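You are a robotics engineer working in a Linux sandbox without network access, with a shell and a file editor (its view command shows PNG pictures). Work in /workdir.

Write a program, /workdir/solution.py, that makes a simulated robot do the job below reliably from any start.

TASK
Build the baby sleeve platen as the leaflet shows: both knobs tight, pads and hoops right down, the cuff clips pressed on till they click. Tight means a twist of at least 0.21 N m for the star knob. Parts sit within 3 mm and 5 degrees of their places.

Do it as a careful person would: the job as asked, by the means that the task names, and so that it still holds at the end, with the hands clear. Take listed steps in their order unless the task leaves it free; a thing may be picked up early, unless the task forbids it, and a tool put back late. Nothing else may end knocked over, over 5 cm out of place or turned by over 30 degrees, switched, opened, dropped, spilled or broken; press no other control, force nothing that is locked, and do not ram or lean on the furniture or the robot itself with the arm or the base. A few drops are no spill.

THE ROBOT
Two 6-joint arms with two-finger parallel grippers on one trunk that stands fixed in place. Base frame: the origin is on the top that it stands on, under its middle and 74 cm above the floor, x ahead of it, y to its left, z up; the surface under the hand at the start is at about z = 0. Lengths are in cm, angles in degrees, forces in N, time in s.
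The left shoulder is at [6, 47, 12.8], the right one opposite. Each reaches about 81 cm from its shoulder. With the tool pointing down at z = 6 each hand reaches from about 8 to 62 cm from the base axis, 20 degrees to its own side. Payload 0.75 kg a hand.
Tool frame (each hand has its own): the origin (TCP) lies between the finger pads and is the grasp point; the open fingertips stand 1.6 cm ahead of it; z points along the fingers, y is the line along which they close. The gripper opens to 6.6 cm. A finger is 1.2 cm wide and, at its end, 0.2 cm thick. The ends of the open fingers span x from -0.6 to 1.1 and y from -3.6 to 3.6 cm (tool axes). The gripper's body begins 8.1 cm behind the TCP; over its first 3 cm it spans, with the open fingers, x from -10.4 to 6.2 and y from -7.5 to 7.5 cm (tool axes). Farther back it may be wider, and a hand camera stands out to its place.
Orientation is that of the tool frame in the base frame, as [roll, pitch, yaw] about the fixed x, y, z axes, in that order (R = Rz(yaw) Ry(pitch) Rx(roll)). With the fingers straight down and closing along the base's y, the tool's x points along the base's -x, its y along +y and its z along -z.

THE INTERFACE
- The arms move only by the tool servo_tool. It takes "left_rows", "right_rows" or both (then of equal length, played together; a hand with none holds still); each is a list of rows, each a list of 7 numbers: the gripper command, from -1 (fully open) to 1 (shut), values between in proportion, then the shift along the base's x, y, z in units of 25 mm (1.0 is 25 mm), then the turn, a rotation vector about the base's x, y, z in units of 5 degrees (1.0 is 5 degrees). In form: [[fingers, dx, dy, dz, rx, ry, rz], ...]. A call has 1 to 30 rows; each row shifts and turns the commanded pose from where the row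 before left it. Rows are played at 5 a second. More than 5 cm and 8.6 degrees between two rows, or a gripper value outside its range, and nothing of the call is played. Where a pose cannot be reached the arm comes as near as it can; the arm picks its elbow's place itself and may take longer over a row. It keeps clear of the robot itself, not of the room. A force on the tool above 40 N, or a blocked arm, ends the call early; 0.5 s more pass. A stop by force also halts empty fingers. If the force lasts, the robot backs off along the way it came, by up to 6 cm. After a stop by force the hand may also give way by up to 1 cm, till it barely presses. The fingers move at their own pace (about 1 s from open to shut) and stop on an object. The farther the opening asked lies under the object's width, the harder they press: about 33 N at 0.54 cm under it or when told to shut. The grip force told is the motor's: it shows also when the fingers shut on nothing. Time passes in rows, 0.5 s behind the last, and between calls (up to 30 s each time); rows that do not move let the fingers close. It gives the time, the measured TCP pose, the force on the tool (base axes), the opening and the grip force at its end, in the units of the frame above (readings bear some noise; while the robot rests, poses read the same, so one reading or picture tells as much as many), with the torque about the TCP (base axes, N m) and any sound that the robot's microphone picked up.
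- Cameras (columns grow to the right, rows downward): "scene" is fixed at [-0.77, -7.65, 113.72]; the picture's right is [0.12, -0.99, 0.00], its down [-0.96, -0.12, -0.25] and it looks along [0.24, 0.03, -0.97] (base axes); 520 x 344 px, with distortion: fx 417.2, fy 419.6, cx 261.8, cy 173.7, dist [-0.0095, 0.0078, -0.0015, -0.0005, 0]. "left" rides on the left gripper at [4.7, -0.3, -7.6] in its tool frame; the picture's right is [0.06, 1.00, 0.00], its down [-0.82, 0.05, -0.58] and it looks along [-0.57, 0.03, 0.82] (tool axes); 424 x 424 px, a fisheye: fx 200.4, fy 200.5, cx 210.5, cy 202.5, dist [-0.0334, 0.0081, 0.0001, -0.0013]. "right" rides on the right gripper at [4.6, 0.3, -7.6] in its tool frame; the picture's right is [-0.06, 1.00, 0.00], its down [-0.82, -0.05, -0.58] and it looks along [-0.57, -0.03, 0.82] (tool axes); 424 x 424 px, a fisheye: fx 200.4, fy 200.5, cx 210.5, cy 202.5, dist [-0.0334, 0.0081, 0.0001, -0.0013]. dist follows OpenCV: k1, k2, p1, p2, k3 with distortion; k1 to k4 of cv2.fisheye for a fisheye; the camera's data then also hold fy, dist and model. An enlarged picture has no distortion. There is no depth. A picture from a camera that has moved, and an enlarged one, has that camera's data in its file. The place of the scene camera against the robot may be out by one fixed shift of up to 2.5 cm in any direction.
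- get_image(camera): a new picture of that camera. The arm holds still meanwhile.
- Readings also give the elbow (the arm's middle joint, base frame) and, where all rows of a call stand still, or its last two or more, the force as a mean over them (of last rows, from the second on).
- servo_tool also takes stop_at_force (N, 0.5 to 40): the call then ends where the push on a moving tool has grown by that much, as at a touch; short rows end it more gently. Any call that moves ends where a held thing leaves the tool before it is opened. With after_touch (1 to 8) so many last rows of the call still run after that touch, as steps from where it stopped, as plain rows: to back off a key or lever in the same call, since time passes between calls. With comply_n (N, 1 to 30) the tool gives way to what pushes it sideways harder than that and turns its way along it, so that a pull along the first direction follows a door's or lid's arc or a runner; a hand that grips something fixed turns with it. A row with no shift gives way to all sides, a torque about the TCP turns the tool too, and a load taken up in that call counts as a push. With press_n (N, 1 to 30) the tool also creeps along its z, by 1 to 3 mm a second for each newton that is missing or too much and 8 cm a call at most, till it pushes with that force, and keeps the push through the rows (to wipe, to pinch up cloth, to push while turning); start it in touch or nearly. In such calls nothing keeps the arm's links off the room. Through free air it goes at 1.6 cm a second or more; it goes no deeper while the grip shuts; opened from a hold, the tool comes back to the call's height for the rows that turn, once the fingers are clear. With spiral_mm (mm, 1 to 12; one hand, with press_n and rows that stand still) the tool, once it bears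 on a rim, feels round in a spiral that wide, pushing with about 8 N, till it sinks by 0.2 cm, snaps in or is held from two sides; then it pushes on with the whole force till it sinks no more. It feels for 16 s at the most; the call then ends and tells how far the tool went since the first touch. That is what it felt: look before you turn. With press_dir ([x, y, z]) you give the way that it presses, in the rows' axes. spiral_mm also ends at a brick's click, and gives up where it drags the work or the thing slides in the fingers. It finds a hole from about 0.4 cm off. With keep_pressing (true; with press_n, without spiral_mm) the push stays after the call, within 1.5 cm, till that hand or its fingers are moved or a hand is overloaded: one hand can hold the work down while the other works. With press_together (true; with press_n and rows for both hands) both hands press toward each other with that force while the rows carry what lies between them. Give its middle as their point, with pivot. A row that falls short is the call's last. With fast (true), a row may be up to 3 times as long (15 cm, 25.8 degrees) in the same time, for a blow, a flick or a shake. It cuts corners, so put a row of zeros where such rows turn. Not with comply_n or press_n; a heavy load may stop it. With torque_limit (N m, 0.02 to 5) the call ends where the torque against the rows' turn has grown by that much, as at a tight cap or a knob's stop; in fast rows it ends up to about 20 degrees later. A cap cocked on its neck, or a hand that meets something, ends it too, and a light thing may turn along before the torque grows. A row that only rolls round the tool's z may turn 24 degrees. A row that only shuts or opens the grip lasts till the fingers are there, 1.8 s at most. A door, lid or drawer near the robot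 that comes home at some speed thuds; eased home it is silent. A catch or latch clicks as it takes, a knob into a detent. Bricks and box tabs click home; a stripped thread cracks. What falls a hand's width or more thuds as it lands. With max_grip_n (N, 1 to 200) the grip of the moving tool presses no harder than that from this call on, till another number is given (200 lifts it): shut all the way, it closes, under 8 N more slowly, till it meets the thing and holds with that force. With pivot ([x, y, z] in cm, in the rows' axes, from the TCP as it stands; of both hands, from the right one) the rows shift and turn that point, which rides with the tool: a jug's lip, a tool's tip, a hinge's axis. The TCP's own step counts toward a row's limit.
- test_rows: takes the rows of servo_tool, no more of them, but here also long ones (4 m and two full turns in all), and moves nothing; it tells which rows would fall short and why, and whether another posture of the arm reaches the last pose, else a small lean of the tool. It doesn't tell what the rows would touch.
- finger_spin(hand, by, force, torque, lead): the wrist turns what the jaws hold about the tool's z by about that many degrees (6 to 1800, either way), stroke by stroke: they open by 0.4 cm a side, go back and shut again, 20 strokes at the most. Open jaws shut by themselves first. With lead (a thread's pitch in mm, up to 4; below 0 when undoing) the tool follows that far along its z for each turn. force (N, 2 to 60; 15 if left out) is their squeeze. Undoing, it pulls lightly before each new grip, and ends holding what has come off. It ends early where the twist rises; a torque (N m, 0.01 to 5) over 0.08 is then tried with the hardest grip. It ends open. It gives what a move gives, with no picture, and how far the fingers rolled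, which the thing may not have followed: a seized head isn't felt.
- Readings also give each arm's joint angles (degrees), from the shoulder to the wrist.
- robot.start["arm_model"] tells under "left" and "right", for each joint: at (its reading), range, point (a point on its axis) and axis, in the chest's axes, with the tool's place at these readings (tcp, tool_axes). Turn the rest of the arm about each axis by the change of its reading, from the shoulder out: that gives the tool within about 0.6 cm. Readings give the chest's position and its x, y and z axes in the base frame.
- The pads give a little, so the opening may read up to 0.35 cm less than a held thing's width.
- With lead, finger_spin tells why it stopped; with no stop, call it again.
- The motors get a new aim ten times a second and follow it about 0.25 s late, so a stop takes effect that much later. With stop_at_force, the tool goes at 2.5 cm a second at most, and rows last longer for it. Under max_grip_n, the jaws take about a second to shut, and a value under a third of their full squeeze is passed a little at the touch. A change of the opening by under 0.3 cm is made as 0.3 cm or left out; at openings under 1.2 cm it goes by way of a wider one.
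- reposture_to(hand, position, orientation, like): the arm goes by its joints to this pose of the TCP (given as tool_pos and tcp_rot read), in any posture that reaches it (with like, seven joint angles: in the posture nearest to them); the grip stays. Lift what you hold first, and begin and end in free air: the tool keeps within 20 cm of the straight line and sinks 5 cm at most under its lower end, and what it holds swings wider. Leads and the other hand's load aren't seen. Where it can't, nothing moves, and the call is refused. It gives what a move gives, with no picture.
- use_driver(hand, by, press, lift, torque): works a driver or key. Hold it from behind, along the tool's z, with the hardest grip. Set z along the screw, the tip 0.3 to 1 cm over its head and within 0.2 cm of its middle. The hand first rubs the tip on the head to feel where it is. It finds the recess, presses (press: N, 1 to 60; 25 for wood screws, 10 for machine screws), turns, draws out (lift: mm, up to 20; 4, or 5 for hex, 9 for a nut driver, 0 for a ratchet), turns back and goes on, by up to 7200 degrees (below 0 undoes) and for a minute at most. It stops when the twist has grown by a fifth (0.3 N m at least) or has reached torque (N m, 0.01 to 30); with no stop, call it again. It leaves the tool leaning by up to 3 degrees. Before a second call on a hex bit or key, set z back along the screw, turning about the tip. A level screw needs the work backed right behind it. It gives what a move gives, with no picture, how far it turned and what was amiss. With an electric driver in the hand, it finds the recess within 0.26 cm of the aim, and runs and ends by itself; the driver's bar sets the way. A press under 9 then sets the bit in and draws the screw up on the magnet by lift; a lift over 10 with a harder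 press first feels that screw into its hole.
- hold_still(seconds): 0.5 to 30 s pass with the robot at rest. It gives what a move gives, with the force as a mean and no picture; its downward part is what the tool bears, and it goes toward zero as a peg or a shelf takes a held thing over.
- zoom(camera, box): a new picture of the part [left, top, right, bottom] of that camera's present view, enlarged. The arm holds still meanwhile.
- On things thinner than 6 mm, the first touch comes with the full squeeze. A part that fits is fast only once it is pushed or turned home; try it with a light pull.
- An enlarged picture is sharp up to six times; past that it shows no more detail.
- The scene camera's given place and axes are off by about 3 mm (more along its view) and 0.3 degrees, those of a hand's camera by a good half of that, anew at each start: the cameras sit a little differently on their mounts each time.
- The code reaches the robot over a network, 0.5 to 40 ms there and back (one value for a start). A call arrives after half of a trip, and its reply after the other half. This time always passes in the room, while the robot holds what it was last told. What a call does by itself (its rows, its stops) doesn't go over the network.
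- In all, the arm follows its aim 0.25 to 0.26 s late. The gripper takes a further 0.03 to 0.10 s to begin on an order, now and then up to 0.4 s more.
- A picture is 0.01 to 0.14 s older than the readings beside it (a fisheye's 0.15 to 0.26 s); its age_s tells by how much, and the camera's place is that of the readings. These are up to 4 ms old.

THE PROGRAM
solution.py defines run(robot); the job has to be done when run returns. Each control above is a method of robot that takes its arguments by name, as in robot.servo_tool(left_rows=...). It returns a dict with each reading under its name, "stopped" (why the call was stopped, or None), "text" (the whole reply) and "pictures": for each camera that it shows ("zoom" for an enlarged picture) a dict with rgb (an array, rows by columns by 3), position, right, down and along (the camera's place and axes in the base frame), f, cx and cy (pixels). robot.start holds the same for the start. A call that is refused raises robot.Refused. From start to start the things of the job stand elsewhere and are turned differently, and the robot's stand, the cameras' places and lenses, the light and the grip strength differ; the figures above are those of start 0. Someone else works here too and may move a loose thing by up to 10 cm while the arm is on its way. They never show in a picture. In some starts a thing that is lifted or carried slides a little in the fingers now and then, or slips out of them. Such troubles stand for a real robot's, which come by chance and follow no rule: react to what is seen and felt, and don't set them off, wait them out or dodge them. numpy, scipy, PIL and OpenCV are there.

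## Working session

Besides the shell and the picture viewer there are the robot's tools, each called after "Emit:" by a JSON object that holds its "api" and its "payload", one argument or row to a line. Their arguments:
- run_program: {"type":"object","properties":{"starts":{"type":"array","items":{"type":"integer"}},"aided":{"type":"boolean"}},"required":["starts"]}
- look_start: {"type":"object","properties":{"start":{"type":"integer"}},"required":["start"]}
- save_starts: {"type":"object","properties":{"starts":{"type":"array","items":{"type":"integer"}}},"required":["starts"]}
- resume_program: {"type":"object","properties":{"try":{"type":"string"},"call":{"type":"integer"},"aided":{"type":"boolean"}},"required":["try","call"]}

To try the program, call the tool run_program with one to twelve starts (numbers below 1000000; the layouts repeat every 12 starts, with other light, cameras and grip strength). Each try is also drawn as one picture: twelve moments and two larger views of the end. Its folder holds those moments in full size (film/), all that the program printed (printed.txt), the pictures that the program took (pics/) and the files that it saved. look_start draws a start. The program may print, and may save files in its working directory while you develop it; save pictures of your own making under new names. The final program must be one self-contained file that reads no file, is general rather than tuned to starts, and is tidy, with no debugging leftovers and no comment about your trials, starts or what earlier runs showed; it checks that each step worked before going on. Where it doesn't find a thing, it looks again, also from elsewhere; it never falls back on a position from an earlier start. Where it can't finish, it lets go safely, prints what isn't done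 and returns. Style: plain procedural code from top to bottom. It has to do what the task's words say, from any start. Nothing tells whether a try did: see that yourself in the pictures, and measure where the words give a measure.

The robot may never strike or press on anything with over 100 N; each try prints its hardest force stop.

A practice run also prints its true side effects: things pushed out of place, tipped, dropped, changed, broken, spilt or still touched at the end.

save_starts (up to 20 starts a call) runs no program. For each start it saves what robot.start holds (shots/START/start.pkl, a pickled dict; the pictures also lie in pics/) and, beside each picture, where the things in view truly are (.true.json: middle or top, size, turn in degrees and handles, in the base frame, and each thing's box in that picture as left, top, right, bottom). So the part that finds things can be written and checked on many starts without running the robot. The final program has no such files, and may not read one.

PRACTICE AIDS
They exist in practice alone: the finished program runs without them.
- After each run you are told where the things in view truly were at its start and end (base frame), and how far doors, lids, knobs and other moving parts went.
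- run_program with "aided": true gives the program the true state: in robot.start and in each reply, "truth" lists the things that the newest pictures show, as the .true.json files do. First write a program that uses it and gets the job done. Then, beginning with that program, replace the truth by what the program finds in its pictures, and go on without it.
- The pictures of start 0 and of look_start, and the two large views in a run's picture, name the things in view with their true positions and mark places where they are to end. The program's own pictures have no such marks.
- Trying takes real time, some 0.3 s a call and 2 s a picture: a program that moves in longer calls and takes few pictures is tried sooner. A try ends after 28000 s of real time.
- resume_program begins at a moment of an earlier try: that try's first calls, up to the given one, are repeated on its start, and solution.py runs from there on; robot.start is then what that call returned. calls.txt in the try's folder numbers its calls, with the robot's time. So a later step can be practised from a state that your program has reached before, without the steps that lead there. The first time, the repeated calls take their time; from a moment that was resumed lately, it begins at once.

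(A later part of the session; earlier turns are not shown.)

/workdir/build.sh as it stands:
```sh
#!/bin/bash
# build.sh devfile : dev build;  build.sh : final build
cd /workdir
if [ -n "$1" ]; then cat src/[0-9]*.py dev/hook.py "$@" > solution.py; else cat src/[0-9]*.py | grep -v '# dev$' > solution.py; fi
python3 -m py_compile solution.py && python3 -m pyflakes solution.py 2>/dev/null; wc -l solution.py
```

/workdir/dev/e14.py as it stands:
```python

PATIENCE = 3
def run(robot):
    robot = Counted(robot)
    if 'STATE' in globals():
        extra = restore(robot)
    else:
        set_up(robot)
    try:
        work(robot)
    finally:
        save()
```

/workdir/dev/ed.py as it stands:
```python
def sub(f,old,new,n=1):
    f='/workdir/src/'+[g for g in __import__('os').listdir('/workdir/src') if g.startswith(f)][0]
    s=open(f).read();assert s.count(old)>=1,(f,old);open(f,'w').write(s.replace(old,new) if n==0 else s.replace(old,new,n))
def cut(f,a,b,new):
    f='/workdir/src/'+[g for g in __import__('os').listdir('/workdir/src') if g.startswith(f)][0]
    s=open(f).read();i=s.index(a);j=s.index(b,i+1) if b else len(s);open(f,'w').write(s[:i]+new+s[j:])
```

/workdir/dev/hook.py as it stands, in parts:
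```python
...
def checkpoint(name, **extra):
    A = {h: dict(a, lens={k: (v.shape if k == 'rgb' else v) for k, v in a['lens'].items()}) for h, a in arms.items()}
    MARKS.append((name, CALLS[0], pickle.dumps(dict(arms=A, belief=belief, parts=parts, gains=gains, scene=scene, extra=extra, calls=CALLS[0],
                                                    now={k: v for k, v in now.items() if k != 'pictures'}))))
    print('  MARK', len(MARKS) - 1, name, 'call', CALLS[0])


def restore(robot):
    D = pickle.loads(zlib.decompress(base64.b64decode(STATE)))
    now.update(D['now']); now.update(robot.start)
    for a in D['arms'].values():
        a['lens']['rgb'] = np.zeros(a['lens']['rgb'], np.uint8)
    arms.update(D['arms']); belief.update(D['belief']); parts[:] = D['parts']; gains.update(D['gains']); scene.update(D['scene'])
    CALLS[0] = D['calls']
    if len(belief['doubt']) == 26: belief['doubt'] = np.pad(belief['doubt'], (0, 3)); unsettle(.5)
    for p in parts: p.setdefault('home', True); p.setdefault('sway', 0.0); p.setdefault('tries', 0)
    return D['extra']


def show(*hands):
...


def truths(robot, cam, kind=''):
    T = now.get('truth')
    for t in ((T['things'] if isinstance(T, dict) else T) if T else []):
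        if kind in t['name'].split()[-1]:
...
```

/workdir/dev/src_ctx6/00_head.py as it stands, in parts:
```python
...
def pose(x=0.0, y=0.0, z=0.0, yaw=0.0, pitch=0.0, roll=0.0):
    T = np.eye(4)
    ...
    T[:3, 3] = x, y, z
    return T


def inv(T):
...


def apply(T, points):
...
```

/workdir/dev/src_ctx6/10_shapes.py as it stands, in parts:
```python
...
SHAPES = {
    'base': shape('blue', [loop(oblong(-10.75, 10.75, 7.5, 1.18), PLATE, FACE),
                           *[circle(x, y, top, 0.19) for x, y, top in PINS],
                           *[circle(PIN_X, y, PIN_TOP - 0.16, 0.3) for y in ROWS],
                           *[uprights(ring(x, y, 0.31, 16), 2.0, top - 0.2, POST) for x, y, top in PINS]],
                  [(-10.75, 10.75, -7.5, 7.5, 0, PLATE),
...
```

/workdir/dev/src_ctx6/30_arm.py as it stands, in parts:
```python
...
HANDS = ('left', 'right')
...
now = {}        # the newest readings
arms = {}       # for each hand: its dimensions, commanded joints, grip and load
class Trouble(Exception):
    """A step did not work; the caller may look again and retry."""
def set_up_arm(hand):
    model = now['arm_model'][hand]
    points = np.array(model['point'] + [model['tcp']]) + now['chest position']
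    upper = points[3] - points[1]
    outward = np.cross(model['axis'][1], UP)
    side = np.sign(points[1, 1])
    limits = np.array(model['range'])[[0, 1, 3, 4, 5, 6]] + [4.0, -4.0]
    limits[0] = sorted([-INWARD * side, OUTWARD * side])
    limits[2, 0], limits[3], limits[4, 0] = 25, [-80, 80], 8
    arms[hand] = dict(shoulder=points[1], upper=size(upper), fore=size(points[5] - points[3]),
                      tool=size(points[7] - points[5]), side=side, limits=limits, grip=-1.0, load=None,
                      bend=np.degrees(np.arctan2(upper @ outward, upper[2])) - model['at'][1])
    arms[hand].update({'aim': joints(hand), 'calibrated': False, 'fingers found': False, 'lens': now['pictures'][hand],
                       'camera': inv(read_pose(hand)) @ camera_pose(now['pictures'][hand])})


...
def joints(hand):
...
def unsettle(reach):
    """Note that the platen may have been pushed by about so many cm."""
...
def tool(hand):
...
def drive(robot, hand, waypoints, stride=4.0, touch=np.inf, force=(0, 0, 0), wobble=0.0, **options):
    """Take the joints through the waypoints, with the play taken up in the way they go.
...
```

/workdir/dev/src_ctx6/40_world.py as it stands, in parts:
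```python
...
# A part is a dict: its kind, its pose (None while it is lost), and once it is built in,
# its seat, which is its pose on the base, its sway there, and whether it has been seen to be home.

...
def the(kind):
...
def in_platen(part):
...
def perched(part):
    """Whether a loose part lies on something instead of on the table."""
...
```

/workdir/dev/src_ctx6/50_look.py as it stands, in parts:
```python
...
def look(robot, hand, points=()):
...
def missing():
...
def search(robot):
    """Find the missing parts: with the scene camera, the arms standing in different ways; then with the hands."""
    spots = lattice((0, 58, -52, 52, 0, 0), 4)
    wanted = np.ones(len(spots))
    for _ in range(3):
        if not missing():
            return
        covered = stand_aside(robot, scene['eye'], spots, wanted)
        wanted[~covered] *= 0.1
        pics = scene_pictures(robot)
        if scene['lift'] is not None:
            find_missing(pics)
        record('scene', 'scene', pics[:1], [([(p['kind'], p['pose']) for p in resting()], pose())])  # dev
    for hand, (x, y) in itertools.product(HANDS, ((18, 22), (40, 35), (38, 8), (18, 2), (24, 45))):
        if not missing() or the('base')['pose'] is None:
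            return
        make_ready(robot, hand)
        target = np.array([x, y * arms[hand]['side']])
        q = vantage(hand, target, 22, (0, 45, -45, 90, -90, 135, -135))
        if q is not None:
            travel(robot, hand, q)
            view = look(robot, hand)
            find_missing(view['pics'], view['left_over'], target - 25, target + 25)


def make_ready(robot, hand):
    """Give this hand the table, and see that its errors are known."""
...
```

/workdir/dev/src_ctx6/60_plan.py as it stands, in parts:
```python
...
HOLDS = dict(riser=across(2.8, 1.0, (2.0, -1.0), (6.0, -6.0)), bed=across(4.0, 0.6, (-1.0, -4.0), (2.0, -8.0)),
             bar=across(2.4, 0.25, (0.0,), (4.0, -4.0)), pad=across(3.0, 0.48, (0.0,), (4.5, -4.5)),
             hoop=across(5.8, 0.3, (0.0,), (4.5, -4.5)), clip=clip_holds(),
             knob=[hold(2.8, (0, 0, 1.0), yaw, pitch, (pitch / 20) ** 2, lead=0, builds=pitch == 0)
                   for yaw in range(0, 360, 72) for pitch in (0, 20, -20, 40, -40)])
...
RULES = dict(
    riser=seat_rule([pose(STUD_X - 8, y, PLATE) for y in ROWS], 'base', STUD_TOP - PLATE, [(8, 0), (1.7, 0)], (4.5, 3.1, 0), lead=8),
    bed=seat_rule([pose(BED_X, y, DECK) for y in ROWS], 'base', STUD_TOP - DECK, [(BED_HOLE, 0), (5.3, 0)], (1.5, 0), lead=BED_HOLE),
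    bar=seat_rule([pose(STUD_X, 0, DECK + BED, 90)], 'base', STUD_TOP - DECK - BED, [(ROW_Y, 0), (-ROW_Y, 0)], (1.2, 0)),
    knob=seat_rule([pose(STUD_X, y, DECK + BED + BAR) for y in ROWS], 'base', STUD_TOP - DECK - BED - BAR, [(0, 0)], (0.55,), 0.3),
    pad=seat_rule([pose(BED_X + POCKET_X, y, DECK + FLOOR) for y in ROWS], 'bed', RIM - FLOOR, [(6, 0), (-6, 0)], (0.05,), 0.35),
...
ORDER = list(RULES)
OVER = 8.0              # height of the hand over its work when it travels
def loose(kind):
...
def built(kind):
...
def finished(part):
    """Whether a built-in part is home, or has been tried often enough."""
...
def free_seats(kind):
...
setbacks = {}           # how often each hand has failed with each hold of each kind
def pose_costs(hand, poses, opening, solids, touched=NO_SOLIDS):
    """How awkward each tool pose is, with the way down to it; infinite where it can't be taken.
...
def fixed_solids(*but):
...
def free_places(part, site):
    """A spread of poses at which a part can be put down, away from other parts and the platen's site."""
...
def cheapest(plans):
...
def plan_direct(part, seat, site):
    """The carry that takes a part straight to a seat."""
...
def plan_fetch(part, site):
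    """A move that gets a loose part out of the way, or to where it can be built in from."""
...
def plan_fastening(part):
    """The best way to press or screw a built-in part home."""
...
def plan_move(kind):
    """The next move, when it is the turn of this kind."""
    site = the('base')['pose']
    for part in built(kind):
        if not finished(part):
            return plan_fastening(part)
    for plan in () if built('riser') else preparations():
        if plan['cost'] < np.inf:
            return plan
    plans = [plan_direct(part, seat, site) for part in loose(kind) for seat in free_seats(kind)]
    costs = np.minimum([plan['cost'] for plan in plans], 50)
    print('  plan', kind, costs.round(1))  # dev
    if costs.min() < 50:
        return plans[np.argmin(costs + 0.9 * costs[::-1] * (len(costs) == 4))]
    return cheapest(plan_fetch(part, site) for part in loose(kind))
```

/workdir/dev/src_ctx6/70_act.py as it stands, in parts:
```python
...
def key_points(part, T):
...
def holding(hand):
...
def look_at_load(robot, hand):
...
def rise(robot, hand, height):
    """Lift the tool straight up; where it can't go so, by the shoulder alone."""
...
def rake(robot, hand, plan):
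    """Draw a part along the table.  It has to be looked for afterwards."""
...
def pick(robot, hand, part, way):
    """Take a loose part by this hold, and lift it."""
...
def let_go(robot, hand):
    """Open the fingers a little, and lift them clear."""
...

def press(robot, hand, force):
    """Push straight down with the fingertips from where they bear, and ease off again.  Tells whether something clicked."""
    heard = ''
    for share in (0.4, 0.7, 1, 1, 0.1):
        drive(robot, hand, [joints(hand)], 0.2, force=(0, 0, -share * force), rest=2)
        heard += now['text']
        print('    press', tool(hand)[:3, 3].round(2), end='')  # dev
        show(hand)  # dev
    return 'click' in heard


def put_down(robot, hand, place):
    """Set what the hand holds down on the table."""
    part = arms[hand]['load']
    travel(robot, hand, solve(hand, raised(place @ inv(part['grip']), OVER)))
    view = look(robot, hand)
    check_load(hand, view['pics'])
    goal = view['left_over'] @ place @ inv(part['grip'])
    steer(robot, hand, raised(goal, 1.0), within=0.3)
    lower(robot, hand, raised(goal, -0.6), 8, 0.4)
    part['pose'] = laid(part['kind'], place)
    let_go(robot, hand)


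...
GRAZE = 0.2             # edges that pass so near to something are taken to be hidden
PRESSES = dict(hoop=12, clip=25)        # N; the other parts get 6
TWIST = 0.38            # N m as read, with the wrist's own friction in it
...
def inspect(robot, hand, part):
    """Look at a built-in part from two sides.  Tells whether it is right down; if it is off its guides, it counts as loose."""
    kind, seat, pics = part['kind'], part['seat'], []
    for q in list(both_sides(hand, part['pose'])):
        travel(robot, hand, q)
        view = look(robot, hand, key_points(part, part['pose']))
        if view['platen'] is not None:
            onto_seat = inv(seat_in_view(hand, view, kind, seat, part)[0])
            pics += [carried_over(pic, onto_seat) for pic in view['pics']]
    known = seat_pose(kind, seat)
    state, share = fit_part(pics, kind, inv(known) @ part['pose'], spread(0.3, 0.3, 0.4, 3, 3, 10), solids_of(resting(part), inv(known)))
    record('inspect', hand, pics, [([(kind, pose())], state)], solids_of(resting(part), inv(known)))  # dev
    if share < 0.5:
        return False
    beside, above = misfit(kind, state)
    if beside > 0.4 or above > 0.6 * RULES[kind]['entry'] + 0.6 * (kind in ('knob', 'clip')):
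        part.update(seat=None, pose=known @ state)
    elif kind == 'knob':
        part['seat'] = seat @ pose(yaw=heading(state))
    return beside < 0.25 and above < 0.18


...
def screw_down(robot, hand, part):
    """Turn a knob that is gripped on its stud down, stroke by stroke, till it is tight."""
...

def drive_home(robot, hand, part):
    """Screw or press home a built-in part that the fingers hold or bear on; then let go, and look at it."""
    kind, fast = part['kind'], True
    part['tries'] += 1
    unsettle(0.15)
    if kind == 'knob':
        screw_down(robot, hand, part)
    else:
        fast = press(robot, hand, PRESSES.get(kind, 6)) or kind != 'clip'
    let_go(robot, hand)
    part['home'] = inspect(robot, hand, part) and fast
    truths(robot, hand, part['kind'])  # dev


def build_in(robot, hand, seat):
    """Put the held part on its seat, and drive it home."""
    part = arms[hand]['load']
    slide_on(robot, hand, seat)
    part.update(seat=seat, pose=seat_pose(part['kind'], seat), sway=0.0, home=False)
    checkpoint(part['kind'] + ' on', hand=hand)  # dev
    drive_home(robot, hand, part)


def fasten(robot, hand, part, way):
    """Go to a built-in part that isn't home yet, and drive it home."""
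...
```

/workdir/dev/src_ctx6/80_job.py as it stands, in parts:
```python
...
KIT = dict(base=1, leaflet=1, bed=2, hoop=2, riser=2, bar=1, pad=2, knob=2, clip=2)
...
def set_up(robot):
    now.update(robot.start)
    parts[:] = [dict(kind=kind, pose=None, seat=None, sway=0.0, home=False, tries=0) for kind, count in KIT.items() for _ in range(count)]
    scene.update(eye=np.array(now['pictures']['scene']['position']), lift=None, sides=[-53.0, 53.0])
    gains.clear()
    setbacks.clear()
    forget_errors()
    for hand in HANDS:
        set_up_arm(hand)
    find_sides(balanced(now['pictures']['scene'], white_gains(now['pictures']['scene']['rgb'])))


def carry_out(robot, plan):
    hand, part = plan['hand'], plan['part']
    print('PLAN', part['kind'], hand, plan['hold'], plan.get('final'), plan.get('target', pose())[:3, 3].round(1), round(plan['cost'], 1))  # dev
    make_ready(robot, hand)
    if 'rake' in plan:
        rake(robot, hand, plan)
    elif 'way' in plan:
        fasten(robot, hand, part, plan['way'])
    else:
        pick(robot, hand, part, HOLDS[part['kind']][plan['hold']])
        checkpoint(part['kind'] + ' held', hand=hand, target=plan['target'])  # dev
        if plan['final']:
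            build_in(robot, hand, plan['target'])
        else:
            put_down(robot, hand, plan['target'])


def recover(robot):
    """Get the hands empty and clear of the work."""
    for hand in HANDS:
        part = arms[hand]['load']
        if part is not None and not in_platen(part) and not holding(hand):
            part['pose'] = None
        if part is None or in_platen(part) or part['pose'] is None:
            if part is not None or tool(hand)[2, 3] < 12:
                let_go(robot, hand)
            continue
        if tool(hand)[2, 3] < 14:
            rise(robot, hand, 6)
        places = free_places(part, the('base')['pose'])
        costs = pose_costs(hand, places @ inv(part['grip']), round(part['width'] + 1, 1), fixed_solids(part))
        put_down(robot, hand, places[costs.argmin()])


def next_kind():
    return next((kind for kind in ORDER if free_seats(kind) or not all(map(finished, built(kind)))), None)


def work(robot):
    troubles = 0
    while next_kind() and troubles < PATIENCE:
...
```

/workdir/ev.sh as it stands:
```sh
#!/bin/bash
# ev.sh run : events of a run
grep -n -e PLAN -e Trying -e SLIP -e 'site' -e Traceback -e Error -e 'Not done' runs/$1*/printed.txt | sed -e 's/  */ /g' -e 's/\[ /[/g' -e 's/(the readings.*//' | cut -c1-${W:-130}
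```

```bash
cd /workdir; cat > dev/p5.py <<'EOF'
exec(open('dev/ed.py').read())
cut('70','def press(robot','def put_down','''def press(robot, hand, force):
    """Push straight down with the fingertips from where they bear, and ease off again.  Tells whether something clicked."""
    clicked = False
    for share in (0.35, 0.55, 0.7, 0.85, 1, 1):
        if share > 0.6 or force > 15:
            drive(robot, hand, [joints(hand)], 0.2, force=(0, 0, -share * force), rest=2)
            print('    press', tool(hand)[:3, 3].round(2), end='')  # dev
            show(hand)  # dev
            if clicked:
                break
            clicked = 'snap' in now['text'] or 'click' in now['text']
    drive(robot, hand, [joints(hand)], 0.2, force=(0, 0, -0.5), rest=2)
    return clicked or 'snap' in now['text']


''')
sub('70',"    view = look(robot, hand)\n    check_load","    view = look(robot, hand, key_points(part, tool(hand) @ part['grip']))\n    check_load")
sub('70','PRESSES = dict(hoop=12, clip=25) ','PRESSES = dict(hoop=12, clip=30) ')
sub('70',"""    if beside > 0.4 or above > 0.6 * RULES[kind]['entry'] + 0.6 * (kind in ('knob', 'clip')):
""","""    if not part['fast'] and (beside > 0.4 or above > 0.6 * RULES[kind]['entry'] + 0.6 * (kind in ('knob', 'clip'))):
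""")
cut('70','def drive_home','def build_in','''def drive_home(robot, hand, part):
    """Screw or press home a built-in part that the fingers hold or bear on; then let go, and look at it."""
    kind = part['kind']
    part['tries'] += 1
    unsettle(0.15)
    if kind == 'knob':
        screw_down(robot, hand, part)
        part['fast'] = True
    else:
        part['fast'] |= press(robot, hand, PRESSES.get(kind, 6)) and kind == 'clip'
    let_go(robot, hand)
    part['home'] = inspect(robot, hand, part) and (part['fast'] or kind != 'clip')
    truths(robot, hand, part['kind'])  # dev


''')
sub('70',"sway=0.0, home=False)\n","sway=0.0, home=False, tries=0)\n")
sub('40',"its sway there, and whether it has been seen to be home.","its sway there, whether it is fast (screwed tight or clicked on),\n# and whether it has been seen to be home.")
sub('80',"sway=0.0, home=False, tries=0) for kind, count in KIT.items() for _ in range(count)]","sway=0.0, fast=False, home=False, tries=0)\n                for kind, count in KIT.items() for _ in range(count)]")
sub('30',"grip=-1.0, load=None,","grip=-1.0, load=None, busy=False,")
cut('80','def carry_out',None,'''def carry_out(robot, plan):
    hand, part = plan['hand'], plan['part']
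    print('PLAN', part['kind'], hand, plan['hold'], plan.get('final'), plan.get('target', pose())[:3, 3].round(1), round(plan['cost'], 1), 't', now['t'])  # dev
    make_ready(robot, hand)
    arms[hand]['busy'] = True
    if 'rake' in plan:
        rake(robot, hand, plan)
    elif 'way' in plan:
        fasten(robot, hand, part, plan['way'])
    else:
        pick(robot, hand, part, HOLDS[part['kind']][plan['hold']])
        checkpoint(part['kind'] + ' held', hand=hand, target=plan['target'])  # dev
        if plan['final']:
            build_in(robot, hand, plan['target'])
        else:
            put_down(robot, hand, plan['target'])
    arms[hand]['busy'] = False


def draw_back(robot):
    """Lift a hand whose step went wrong off the work.  It keeps a loose part that it still holds."""
    for hand in HANDS:
        part = arms[hand]['load']
        if part is not None and not holding(hand):
            part.update(pose=None, seat=None)
        if arms[hand]['busy'] and (part is None or part['pose'] is None or in_platen(part)):
            let_go(robot, hand)
        elif arms[hand]['busy']:
            rise(robot, hand, max(OVER - apply(tool(hand) @ part['grip'], SHAPES[part['kind']]['hull'])[:, 2].min(), 2))
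        arms[hand]['busy'] = False


def empty_hands(robot):
    """Put down what the hands hold, where it is easiest."""
    for hand in HANDS:
        part = arms[hand]['load']
        if part is not None:
            arms[hand]['busy'] = True
            look_at_load(robot, hand)
            places = free_places(part, the('base')['pose'])
            costs = pose_costs(hand, places @ inv(part['grip']), round(part['width'] + 1, 1), fixed_solids(part))
            put_down(robot, hand, places[costs.argmin()])
            arms[hand]['busy'] = False


def next_kind():
    return next((kind for kind in ORDER if free_seats(kind) or not all(map(finished, built(kind)))), None)


def work(robot):
    troubles, lacking = 0, 0
    while next_kind() and troubles < PATIENCE:
        plan, kind = None, next_kind()
        try:
            checkpoint(kind)  # dev
            draw_back(robot)
            if len(missing()) > lacking or (free_seats(kind) and not loose(kind)) or the('base')['pose'] is None:
                search(robot)
            lacking = len(missing())
            if the('base')['pose'] is None:
                raise Trouble("can't find the base")
            empty_hands(robot)
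            for hand in HANDS:
                if not arms[hand]['calibrated']:
                    make_ready(robot, hand)
            plan = plan_move(kind)
            if plan['cost'] == np.inf:
                raise Trouble("can't find a way to go on with the %s" % kind)
            carry_out(robot, plan)
        except (Trouble, robot.Refused) as trouble:
            print('Trying again:', trouble)
            truths(robot, '', plan['part']['kind'] if plan and 'part' in plan else '')  # dev
            troubles += 1 if plan is None or plan['cost'] < np.inf else 5
            if plan and plan['cost'] < np.inf:
                key = plan['part']['kind'], plan['hand'], plan['hold']
                setbacks[key] = setbacks.get(key, 0) + 1
''')
sub('60',"""    for part in built(kind):
        if not finished(part):
            return plan_fastening(part)
""","""    for part in (part for some in ORDER for part in loose(some) if perched(part)):
        plan = cheapest(plan_direct(part, seat, site) for seat in free_seats(kind) if part['kind'] == kind)
        plan = plan if plan['cost'] < np.inf else plan_fetch(part, site)
        if plan['cost'] < np.inf:
            return plan
    for part in built(kind):
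        if not finished(part):
            return plan_fastening(part)
""")
sub('60',"    if costs.min() < 50:","    if costs.min(initial=50) < 50:")
EOF
python3 dev/p5.py; sed -i "s/p.setdefault('tries', 0)/p.setdefault('tries', 0); p.setdefault('fast', False)\n    for a in arms.values(): a.setdefault('busy', False)/" dev/hook.py; sed -i 's/PATIENCE = 3/PATIENCE = 6/' dev/e14.py; ./build.sh dev/e14.py; (for k in 0 1 2 3 4 5; do echo $k; done | OMP_NUM_THREADS=1 xargs python3 dev/sim.py > /tmp/sa.txt &  for k in 6 7 8 9 10 11; do echo $k; done | OMP_NUM_THREADS=1 xargs python3 dev/sim.py > /tmp/sb.txt; wait); cat /tmp/sa.txt /tmp/sb.txt
```

```text
2292 solution.py
0 OK 59s [bed r 24,-45 (12)] [pad r 33,-24 (14)] RAKE base l 7.5@0 [  5.7  -7.  -40.2](9) RAKE riser r 7.5@42 [ 4.9  2.7 33.8](9) riserR4 riserL4 bedR3 bedL6 barR5 knobL4 knobR5 padR4 padR8 hoopR3 hoopL8 [clip r 27,-48 (16)] clipR3 [clip l 27,34 (25)] [clip l 27,36 (14)] clipL3
1 OK 58s [riser l 27,45 (12)] [pad l 33,36 (14)] RAKE base l 9.0@42 [6.9 5.8 0. ](9) RAKE bed r 7.5@30 [  6.3   3.6 -31.1](5) riserL2 riserR6 bedL3 [bed r 36,-45 (16)] bedR5 barL9 knobL3 knobL3 padL3 padL5 hoopL4 hoopR4 [clip l 27,36 (14)] clipL2 [clip r 36,0 (17)] clipL4
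2 OK 12s RAKE riser r 9.0@42 [ 6.6 -0.5 40.6](7) riserR4 riserL5 bedL3 bedR5 barR6 knobR3 [knob l 45,-6 (19)] knobR4 padR4 padL6 hoopR4 hoopL6 clipL6 [clip r 27,-48 (14)] clipR3
3 OK 26s RAKE pad r 2.5@15 [-2.5 -0.1  0. ](8) riserR3 riserL3 bedL4 [bed r 24,-36 (16)] bedR4 barL7 knobL3 knobR4 padR6 padL7 hoopL4 hoopR6 [clip l 27,36 (14)] clipL3 [clip r 26,-46 (24)] [clip r 27,-48 (14)] clipR3
4 FAIL 11s RAKE bed l 1.5@42 [1.  0.2 4.6](46) RAKE bed r 4.5@30 [ 3.6  2.4 18.7](5) riserR4 riserL6 bedR8 STUCK bed [array([ 4.3, 22.9])]
5 OK 21s [pad l 39,48 (16)] riserL3 riserR5 bedR5 bedL5 barR11 knobR3 [knob l 39,-3 (16)] knobR4 padL3 padR8 hoopL4 hoopR5 [clip r 27,-48 (14)] clipR3 [clip l 25,35 (27)] [clip l 27,36 (16)] clipL5
6 OK 58s [riser r 24,-48 (13)] [bar r 30,-30 (15)] RAKE base r 6.0@30 [ 5.8 -4.4 32.1](9) riserR3 riserL4 bedR3 [bed l 24,42 (18)] bedL7 barR4 knobR3 [knob l 27,12 (26)] [knob r 18,-36 (15)] knobR3 padR3 padL9 hoopR3 hoopL8 [clip r 27,-48 (14)] clipR3 [clip l 27,36 (18)] clipL6
7 OK 60s [pad r 36,-45 (14)] [hoop r 27,-27 (14)] RAKE base l 7.5@30 [  8.3  -3.5 -40.2](10) RAKE riser l 6.0@30 [ 4.   2.1 27.1](7) riserR4 riserL5 bedL5 [bed r 51,-36 (18)] bedR4 [bar r 27,21 (24)] barL4 knobL3 [knob r 45,0 (28)] [knob l 27,39 (15)] knobL3 padR3 padL6 hoopR3 hoopL5 [clip l 27,36 (15)] clipL3 [clip r 27,-49 (27)] [clip r 27,-48 (17)] clipR6
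8 OK 22s [pad l 27,48 (13)] RAKE bed r 3.5@30 [3.1 1.5 0. ](3) riserR4 riserL8 bedL5 bedR10 barL9 knobR3 knobL8 padL2 padL6 hoopL3 hoopR8 [clip l 27,36 (14)] clipL3 [clip r 27,-45 (15)] clipR4
9 OK 25s RAKE riser l 2.5@42 [  1.9   0.  -11.3](11) RAKE bed r 3.5@42 [  2.5  -0.4 -10.7](13) [bed r 36,-48 (22)] riserR3 [riser l 27,48 (20)] riserL5 bedL6 bedR6 barR5 knobR3 [knob l 39,-3 (16)] knobR4 padL5 padR6 hoopL4 hoopR5 [clip r 27,-48 (14)] clipR3 [clip l 27,36 (18)] clipL6
10 OK 24s [bed l 24,39 (13)] RAKE riser l 4.5@30 [  3.4  -0.2 -20.3](7) RAKE bed r 4.5@48 [  4.3  -0.8 -18.7](16) riserR3 riserL6 bedL3 [bed r 27,-36 (22)] bedR5 barR5 knobR2 [knob l 48,-12 (23)] knobR4 padL4 padR5 hoopL4 hoopR5 [clip r 27,-48 (14)] clipR3 [clip l 27,34 (28)] [clip l 27,36 (17)] clipL5
11 OK 56s [riser l 33,36 (14)] [pad r 27,-45 (14)] [pad r 21,-27 (15)] RAKE base l 11.0@42 [10.5  3.4  0. ](11) riserL3 riserR5 bedL3 bedR4 barL6 knobL3 [knob r 15,0 (28)] [knob l 27,36 (15)] knobL3 padR3 padR3 hoopR3 hoopL4 [clip l 27,36 (14)] clipL3 [clip r 48,0 (28)] [clip l 27,36 (15)] clipL3
```

Emit:
{"api": "run_program", "payload": {
  "starts": [2,3],
  "aided": true
}}

```text
start 2: the program ran to its end; ended at 2239 s after 1488 calls; force stops 0; side effects: none; picture: runs/036_start2/film.png
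truly, at the start (base frame, cm): platen base middle [23.8, -4.0, 3.2], turned -88.0 degrees; bed riser middle [28.8, 20.1, 1.5], turned -87.0 degrees; sleeve bed middle [15.2, 24.6, 0.8], turned 57.0 degrees; bed pad middle [37.2, 1.1, 0.5], turned -92.0 degrees; small hoop middle [46.9, 16.3, 0.7], turned -86.0 degrees; bed riser middle [4.2, -25.4, 1.5], turned -106.0 degrees; sleeve bed middle [22.7, -34.1, 0.8], turned -102.0 degrees; bed pad middle [42.9, -21.4, 0.5], turned -125.0 degrees; small hoop middle [52.2, -38.2, 0.7], turned -166.0 degrees; bridge bar middle [43.8, -2.4, 0.5], turned 4.0 degrees; cuff clip middle [33.2, 39.0, 1.4], turned -116.0 degrees; star knob middle [43.5, 35.5, 1.2], turned 16.0 degrees; cuff clip middle [34.4, -42.0, 0.8], turned 95.0 degrees; star knob middle [40.8, -55.0, 1.2], turned 36.0 degrees; leaflet middle [66.6, -2.6, 13.3], turned -90.0 degrees
truly, at the end (base frame, cm): platen base middle [23.5, -4.3, 3.2], turned -90.0 degrees; sleeve bed middle [27.9, -0.9, 4.8], turned -90.0 degrees; bed pad middle [19.0, 3.5, 5.7], turned -90.0 degrees; small hoop middle [19.0, 3.5, 5.1], turned -90.0 degrees; bed riser middle [18.9, -4.5, 2.5], turned -90.0 degrees; sleeve bed middle [19.0, -0.9, 4.8], turned -90.0 degrees; bed pad middle [27.9, 3.5, 5.7], turned -90.0 degrees; small hoop middle [27.9, 3.6, 5.1], turned 90.0 degrees; bridge bar middle [23.5, -12.5, 4.9], turned 90.0 degrees; cuff clip middle [28.0, -8.8, 5.8], turned 90.0 degrees; star knob middle [28.0, -12.5, 6.5], turned -106.0 degrees; cuff clip middle [19.1, -8.8, 5.8], turned -90.0 degrees; star knob middle [19.0, -12.5, 6.5], turned 59.0 degrees; leaflet middle [66.6, -2.6, 13.3], turned -90.0 degrees
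-0.2  0.1 -0.1]
    entered [ 0.05 -0.01 -0.23] [0.4, -0.6, 0.5]
    lower [-0.01 -0.02 -0.21  0.03  0.02  0.12] [0.7, 0.6, 1.3] None
  load clip [ 0.03 -0.   -0.04 -0.08 -0.44  0.21] 1.0 97 
    [rec 488 t=2218 cpu=83]
    [rec 489 t=2218 cpu=83]
  support 1 [ 0.01  0.01 -0.02  0.01  0.03 -0.04] 0.96 79 [0.01 0.01 0.03 0.29 0.27 0.11]
  state [[-0.04, 0.04, 0.2], [-0.03, 0.04, 0.2]] [-0.1  0.1  0.1]
  MARK 45 clip on call 1472
    press [ 17.19 -10.37   7.74]   NOW ["right joints allow a turn about the tool's z of: [10.0, -330.0]"] ([1.2, 1.4, 7.3], [0.0, -0.01, -0.01], 2.48)
    press [ 17.19 -10.38   7.72]   NOW ["right joints allow a turn about the tool's z of: [10.0, -330.0]"] ([0.2, 0.1, 12.4], [0.11, -0.02, 0.02], 2.48)
    press [ 17.23 -10.36   7.64]   NOW ["right joints allow a turn about the tool's z of: [10.0, -330.0]", 'heard: snap'] ([2.3, 3.2, 15.1], [0.06, 0.0, 0.02], 2.48)
    press [ 17.23 -10.36   7.63]   NOW ["right joints allow a turn about the tool's z of: [10.0, -330.0]"] ([1.9, 3.1, 20.4], [-0.06, -0.02, -0.02], 2.48)
  travel right [ 73.  17.  88.  -1.  74. 165.] ways 1 room 3.6 2.5
  orient platen [-0.06  0.02 -0.03  0.25  0.42 -0.17] 0.79 908 sd [0.01 0.01 0.02 0.13 0.15 0.12] [np.float64(-0.1), np.float64(0.5)]
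    [rec 490 t=2236 cpu=83]
    surprise 1.5
  orient loose [0. 0. 0. 0. 0. 0.] 0.0 0 sd [0.7 0.7 0.7 2.  2.  2. ] []
    [rec 491 t=2236 cpu=83]
    [rec 492 t=2236 cpu=83]
  support 13 [ 0.   -0.02  0.02  0.01 -0.23  0.33] 0.78 1078 [0.01 0.01 0.01 0.09 0.12 0.09]
    [rec 493 t=2236 cpu=83]
  support 1 [ 0.02  0.03  0.01 -0.02 -0.02 -0.17] 0.97 132 [0.01 0.02 0.03 0.19 0.21 0.07]
  travel right [ 65.  13.  93.  -1.  72. 157.] ways 1 room 3.6 2.5
  orient platen [ 0.14 -0.05 -0.09 -0.23 -0.33  0.07] 0.8 812 sd [0.02 0.02 0.02 0.18 0.17 0.09] [np.float64(-0.5), np.float64(0.2)]
    [rec 494 t=2239 cpu=84]
    surprise 1.9
  orient loose [0. 0. 0. 0. 0. 0.] 0.0 0 sd [0.7 0.7 0.7 2.  2.  2. ] []
    [rec 495 t=2239 cpu=84]
    [rec 496 t=2239 cpu=84]
  support 13 [ 0.01  0.    0.03 -0.04  0.1   0.01] 0.79 921 [0.01 0.01 0.02 0.14 0.14 0.06]
    [rec 497 t=2239 cpu=84]
  support 1 [ 0.06  0.02 -0.03  0.01 -0.1   0.41] 0.89 117 [0.01 0.01 0.04 0.23 0.23 0.12]
  measure clip [-0.02 -0.02 -0.05 -0.69  0.42  0.83] 0.94 156
    [rec 498 t=2239 cpu=84]
  state [[-0.05, -0.02, -0.07], [0.01, -0.02, -0.02]] [-0.7  0.4  0.8]
   TRUE cuff clip [28.0, -8.8, 5.8] 90.0 0 [4.4, 7.2]
   TRUE cuff clip [19.1, -8.8, 5.8] -90.0 0 [4.4, 7.2]

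start 3: the program ran to its end; ended at 1990 s after 1416 calls; force stops 0; side effects: bp clip1 is still touched; picture: runs/036_start3/film.png
truly, at the start (base frame, cm): platen base middle [23.4, 2.1, 3.2], turned -7.0 degrees; bed riser middle [31.5, 22.1, 1.5], turned -91.0 degrees; sleeve bed middle [17.5, 29.7, 0.8], turned -103.0 degrees; bed pad middle [41.4, 2.3, 0.5], turned -67.0 degrees; small hoop middle [40.2, 28.1, 0.7], turned -99.0 degrees; bed riser middle [27.5, -27.9, 1.5], turned -82.0 degrees; sleeve bed middle [7.8, -22.2, 0.8], turned 109.0 degrees; bed pad middle [51.6, -11.4, 0.5], turned 92.0 degrees; small hoop middle [43.3, -26.3, 0.7], turned -12.0 degrees; bridge bar middle [49.1, 5.1, 0.5], turned 173.0 degrees; cuff clip middle [29.0, 40.4, 0.8], turned 53.0 degrees; star knob middle [33.4, 47.1, 1.2], turned -167.0 degrees; cuff clip middle [21.7, -46.4, 0.8], turned 156.0 degrees; star knob middle [41.4, -37.4, 1.2], turned 0.0 degrees; leaflet middle [65.7, -7.2, 13.3], turned -92.0 degrees
truly, at the end (base frame, cm): platen base middle [23.1, 2.2, 3.2], turned -7.0 degrees; sleeve bed middle [20.2, 7.0, 4.8], turned -7.0 degrees; bed pad middle [15.9, 7.5, 5.7], turned 173.0 degrees; small hoop middle [15.8, 7.6, 5.1], turned 173.0 degrees; sleeve bed middle [19.1, -1.9, 4.8], turned -7.0 degrees; bed pad middle [14.8, -1.3, 5.7], turned 173.0 degrees; small hoop middle [14.7, -1.4, 5.1], turned 173.0 degrees; bridge bar middle [31.2, 1.1, 4.9], turned 172.0 degrees; cuff clip middle [29.0, 40.4, 0.8], turned 53.0 degrees; star knob middle [31.8, 5.7, 6.6], turned -81.0 degrees; cuff clip middle [29.2, -36.4, 0.8], turned -178.0 degrees; star knob middle [30.7, -3.3, 6.6], turned -9.0 degrees
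[np.float64(-0.1), np.float64(0.1)]
    [rec 448 t=1968 cpu=77]
  orient loose [-0.04  0.02  0.01  0.25  2.11  0.05] 0.51 58 sd [0.03 0.03 0.09 1.57 0.99 0.65] []
    [rec 449 t=1968 cpu=77]
    surprise 2.5
  measure clip [-0.01  0.01  0.06 -0.04 -0.29 -0.04] 0.92 114
    [rec 450 t=1968 cpu=77]
    steered [0.01 0.01 0.03] [-0.1 -0.3  0.2]
  orient platen [0. 0. 0. 0. 0. 0.] 0.0 0 sd [0.7 0.7 0.7 2.  2.  2. ] [np.float64(-0.1), np.float64(0.1)]
    [rec 451 t=1971 cpu=78]
  orient loose [-0.07  0.01 -0.06  0.02  1.06  0.21] 0.47 37 sd [0.03 0.03 0.07 1.45 0.9  0.7 ] []
    [rec 452 t=1971 cpu=78]
  measure clip [ 0.07  0.    0.07  0.03 -0.51 -0.21] 0.81 73
    [rec 453 t=1971 cpu=78]
  closed in [-0.12  0.03  0.02 -0.39 -2.16  0.34]
  width 0.0 15.5
Trying again: the fingers missed the clip
   TRUE cuff clip [29.0, 40.4, 0.8] 53.0 90 [0.0, 1.6]
   TRUE cuff clip [29.1, -37.5, 0.8] 0.0 90 [0.0, 1.6]
  MARK 43 clip call 1395
  plan clip [ 8.2  5.8 50.  50. ]
PLAN clip right 4 True [ 4.6 -4.5  4.4] 5.8 t 1977.0
  travel right [ 29. -28. 140.  -8.  53.  34.] ways 1 room 4.7 2.5
  orient platen [0. 0. 0. 0. 0. 0.] 0.0 0 sd [0.7 0.7 0.7 2.  2.  2. ] [np.float64(-0.1), np.float64(0.1)]
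    [rec 454 t=1981 cpu=78]
  orient loose [-0.03  0.02  0.09  0.1   1.18 -0.31] 0.41 45 sd [0.05 0.04 0.13 1.63 1.41 0.82] []
    [rec 455 t=1981 cpu=78]
  measure clip [-0.03 -0.    0.02 -0.03 -0.77  0.12] 0.92 97
    [rec 456 t=1981 cpu=78]
    steered [-0.09 -0.11  0.  ] [-0.3  0.4  0.2]
  orient platen [0. 0. 0. 0. 0. 0.] 0.0 0 sd [0.7 0.7 0.7 2.  2.  2. ] [np.float64(-0.1), np.float64(0.1)]
    [rec 457 t=1983 cpu=78]
  orient loose [-0.06 -0.01 -0.07  0.04  0.72 -0.01] 0.52 46 sd [0.04 0.03 0.06 1.4  1.68 0.85] []
    [rec 458 t=1983 cpu=78]
    surprise 0.4
  measure clip [-0.    0.01  0.02  0.03 -0.21 -0.02] 0.81 92
    [rec 459 t=1983 cpu=78]
    steered [ 0.04 -0.05  0.02] [ 0.  -0.1 -0.1]
  orient platen [0. 0. 0. 0. 0. 0.] 0.0 0 sd [0.7 0.7 0.7 2.  2.  2. ] [np.float64(-0.1), np.float64(0.1)]
    [rec 460 t=1988 cpu=78]
  orient loose [-0.17  0.11 -0.03 -0.47  1.33 -0.09] 0.53 40 sd [0.05 0.03 0.09 1.37 1.17 0.97] []
    [rec 461 t=1988 cpu=78]
    surprise 3.1
  measure clip [-0.06  0.03  0.11 -0.06 -0.79  0.01] 0.74 73
    [rec 462 t=1988 cpu=78]
  closed in [ 0.04  0.07 -0.01 -0.42  1.15 -0.32]
  width 0.0 12.2
Trying again: the fingers missed the clip
   TRUE cuff clip [29.0, 40.4, 0.8] 53.0 90 [0.0, 1.6]
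   TRUE cuff clip [29.2, -36.4, 0.8] -178.0 90 [0.0, 1.6]
```

```bash
cd /workdir; ls shots/4/pics; ls runs | tail -3
```

```text
000_left.json
000_left.png
000_left.true.json
000_right.json
000_right.png
000_right.true.json
000_scene.json
000_scene.png
000_scene.true.json
035_start1
036_start2
036_start3
```

```bash
cd /workdir; sed -i 's#runs/\$1\*/#runs/$1*/#' ev.sh; ./ev.sh 036_start2; echo; ./ev.sh 036_start3; grep -n 'find clip' runs/036_start3/printed.txt; grep -n 'measure clip' runs/036_start3/printed.txt | head -20; cat dev/v.py
```

```text
192: site 4.2
193:PLAN riser right rake None [9.1 -27. 0. ] 7.1 t 120.7
237: site 4.2
238:PLAN riser right rake None [9.3 -26.8 0. ] 6.9 t 165.2
284: site 4.2
286:PLAN riser right 1 True [0.2 -4.5 1. ] 4.1 t 215.8
349: load riser [-0.1 -0. -0.02 -0.14 3.73 0.07] 0.94 278 SLIPPED
397:PLAN riser left 14 True [0.2 4.5 1. ] 4.6 t 357.3
506:PLAN bed left 7 True [-3.4 4.5 4. ] 3.5 t 504.0
544: load bed [0.18 0.02 0.5 0.22 -4.27 0.09] 0.93 806 SLIPPED
558: load bed [0.03 0. -0. 0.05 -1.3 0.01] 0.91 654 SLIPPED
604:PLAN bed right 9 True [-3.4 -4.5 4. ] 5.4 t 629.1
658: load bed [0.03 -0. -0.02 -0.02 -1.9 0.24] 0.94 651 SLIPPED
705:PLAN bar right 8 True [8.2 0. 4.4] 5.9 t 763.3
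800:PLAN knob right 0 True [8.2 -4.5 5.4] 3.0 t 847.9
927:PLAN knob left 19 False [39. -12. 0.] 18.3 t 1129.4
978:PLAN knob right 20 True [8.2 4.5 5.4] 3.6 t 1172.6
1106:PLAN pad right 0 True [-7.8 4.5 5.2] 3.9 t 1460.3
1198:PLAN pad left 9 True [-7.8 -4.5 5.2] 5.8 t 1531.4
1293:PLAN hoop right 7 True [-7.8 4.5 4.4] 4.0 t 1637.8
1385:PLAN hoop left 9 True [-7.8 -4.5 4.4] 5.5 t 1760.3
1478:PLAN clip left 2 True [4.6 4.5 4.4] 6.0 t 1888.4
1528: load clip [0.32 0.01 -0.13 0.04 -7.39 -0.58] 0.88 65 SLIPPED
1592:PLAN clip right ('fasten', 3) None [0. 0. 0.] 1.7 t 2088.7
1650:PLAN clip right 11 False [27. -48. 0.] 14.7 t 2127.8
1676: load clip [-0.2 0.01 0.57 -0.05 0.01 -0.27] 0.75 86 SLIPPED
1684: load clip [0.1 0. -0.26 0.08 -0.13 0.05] 0.74 78 SLIPPED
1693:PLAN clip right 0 True [4.6 -4.5 4.4] 3.4 t 2164.1

118: site 7.0
119:PLAN pad right rake None [49.1 -12.9 0. ] 7.1 t 81.7
157: site 6.4
159:PLAN riser right 7 True [0.2 -4.5 1. ] 3.0 t 115.1
212: load riser [0.03 -0.03 -0.01 -0.17 -3.41 0.46] 0.98 234 SLIPPED
267:PLAN riser left 0 True [0.2 4.5 1. ] 3.4 t 228.3
374:PLAN bed left 1 True [-3.4 4.5 4. ] 3.9 t 341.3
426: load bed [-0.06 0.02 0.12 -0.03 4.31 0.12] 0.87 385 SLIPPED
498:PLAN bed right 10 False [21. -36. 0.] 16.2 t 507.1
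536: load bed [0.03 -0.02 -0.02 0.26 -0.21 -0.11] 0.83 562 SLIPPED
545:PLAN bed right 9 True [-3.4 -4.5 4. ] 4.0 t 547.3
598: load bed [0.03 -0.03 -0.01 -0.23 -1.37 -0.24] 0.91 617 SLIPPED
644:PLAN bar left 9 True [8.2 0. 4.4] 6.6 t 661.2
745:PLAN knob left 0 True [8.2 4.5 5.4] 3.1 t 777.2
765:Trying again: the knob is not where it was
788:PLAN knob left 20 True [8.2 4.5 5.4] 3.2 t 810.1
944:PLAN knob right 0 True [8.2 -4.5 5.4] 3.4 t 1209.3
1069:PLAN pad right 2 True [-7.8 -4.5 5.2] 6.7 t 1487.1
1159:PLAN pad left 1 True [-7.8 4.5 5.2] 6.9 t 1579.0
1251:PLAN hoop left 9 True [-7.8 4.5 4.4] 4.5 t 1690.0
1340:PLAN hoop right 9 True [-7.8 -4.5 4.4] 6.1 t 1776.6
1430:PLAN clip right 18 False [27. -39. 0.] 14.8 t 1860.6
1457: load clip [-0.2 -0.02 0.44 -0.01 -14.8 0.07] 0.81 78 SLIPPED
1475:PLAN clip right 0 True [4.6 -4.5 4.4] 2.9 t 1898.6
1500:Trying again: the fingers missed the clip
1505:PLAN clip right 3 True [4.6 -4.5 4.4] 2.9 t 1913.9
1529:Trying again: the fingers missed the clip
1534:PLAN clip right 0 True [4.6 -4.5 4.4] 4.9 t 1934.5
1560:Trying again: the fingers missed the clip
1565:PLAN clip right 3 True [4.6 -4.5 4.4] 4.9 t 1954.4
1590:Trying again: the fingers missed the clip
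1595:PLAN clip right 4 True [4.6 -4.5 4.4] 5.8 t 1977.0
1621:Trying again: the fingers missed the clip
36:  find clip [ 21.2 -48.1   1.4] 156 0.84 134 1.0
37:  find clip [28.4 38.9  0.8] -39 0.59 177 1.0
38:  find clip [ 20.4 -49.5   1.4] 7 0.34 45 1.0
39:  find clip [ 22.2 -46.    1.4] 157 0.43 76 1.0
43:  find clip [ 20.7 -47.8   0.8] 20 0.8 97 0.7
44:  find clip [ 38.8 -56.5   0.8] -97 0.03 5 0.25
45:  find clip [ 36.9 -58.4   1.4] 0 0.0 0 0.2
1437:  measure clip [ 0.    0.01 -0.01  0.    0.03  0.07] 0.85 87
1445:  measure clip [ 0.07  0.02 -0.18 -0.33 -0.39 -0.03] 0.98 51
1453:  measure clip [-0.07 -0.03  0.05 -0.26  0.02 -0.24] 0.7 49
1481:  measure clip [ 0.39  0.01 -0.18  0.07  0.14  0.11] 0.75 81
1489:  measure clip [-0.01 -0.01  0.02  0.07  0.43 -0.1 ] 0.78 97
1496:  measure clip [-0.01  0.05 -0.06 -0.07  0.22  0.2 ] 0.68 61
1511:  measure clip [ 0.02 -0.   -0.1  -0.05 -0.39  0.  ] 0.79 85
1518:  measure clip [ 0.04  0.01  0.01  0.01 -0.89 -0.09] 0.92 97
1525:  measure clip [ 0.05 -0.06  0.02  0.1  -0.47 -0.2 ] 0.81 73
1541:  measure clip [ 0.03 -0.05 -0.06 -0.05 -0.12 -0.39] 0.69 85
1549:  measure clip [ 0.02  0.01  0.1   0.14  0.52 -0.13] 0.8 98
1556:  measure clip [-0.09  0.06 -0.03  0.01  0.17  0.45] 0.68 61
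1571:  measure clip [ 0.08 -0.01 -0.07 -0.09 -0.48  0.08] 0.86 93
1579:  measure clip [-0.01  0.01  0.06 -0.04 -0.29 -0.04] 0.92 114
1586:  measure clip [ 0.07  0.    0.07  0.03 -0.51 -0.21] 0.81 73
1601:  measure clip [-0.03 -0.    0.02 -0.03 -0.77  0.12] 0.92 97
1609:  measure clip [-0.    0.01  0.02  0.03 -0.21 -0.02] 0.81 92
1617:  measure clip [-0.06  0.03  0.11 -0.06 -0.79  0.01] 0.74 73
# usage: v.py run rec[:pic] ...   -> m.png
import sys,glob,pickle
exec(''.join(open(f).read() for f in sorted(glob.glob('/workdir/src/[0-9]*.py')))+open('/workdir/dev/hook.py').read())
def load(run):
    D=pickle.load(open(glob.glob(f'/workdir/runs/{run}*/log.pkl')[0],'rb'))
    gains.update(D['gains']);arms.update(D['arms']);belief.update(D['belief'])
    for e in D['log']:
        for p in e['pics'] or []: p['img']=(p['rgb']*gains[e['hand']]).astype(np.float32)
    return D
def sheet(ims,cols,name='/workdir/m.png'):
    H=max(i.shape[0] for i in ims);W=max(i.shape[1] for i in ims);cols=min(cols,len(ims))
    m=np.zeros((H*((len(ims)+cols-1)//cols),W*cols,3),np.uint8)
    for k,i in enumerate(ims): m[k//cols*H:][:i.shape[0],k%cols*W:k%cols*W+i.shape[1]]=i
    cv2.imwrite(name,m)
if __name__=='__main__':
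    D=load(sys.argv[1]);ims=[];sc=1.2;cols=3;raw=False
    for a in sys.argv[2:]:
        if a[0]=='s': sc=float(a[1:]);continue
        if a[0]=='c': cols=int(a[1:]);continue
        if a=='raw': raw=not raw;continue
        n,*k=a.split(':');e=D['log'][int(n)]
        for j,p in enumerate(e['pics']):
            if k and str(j) not in k[0]: continue
            im=draw_fit(p,[] if raw else e['fits'],e['blockers'],sc);cv2.putText(im,f"{n}:{j} {e['what']}",(4,14),0,.5,(255,255,255));ims.append(im)
    sheet(ims,cols)
```

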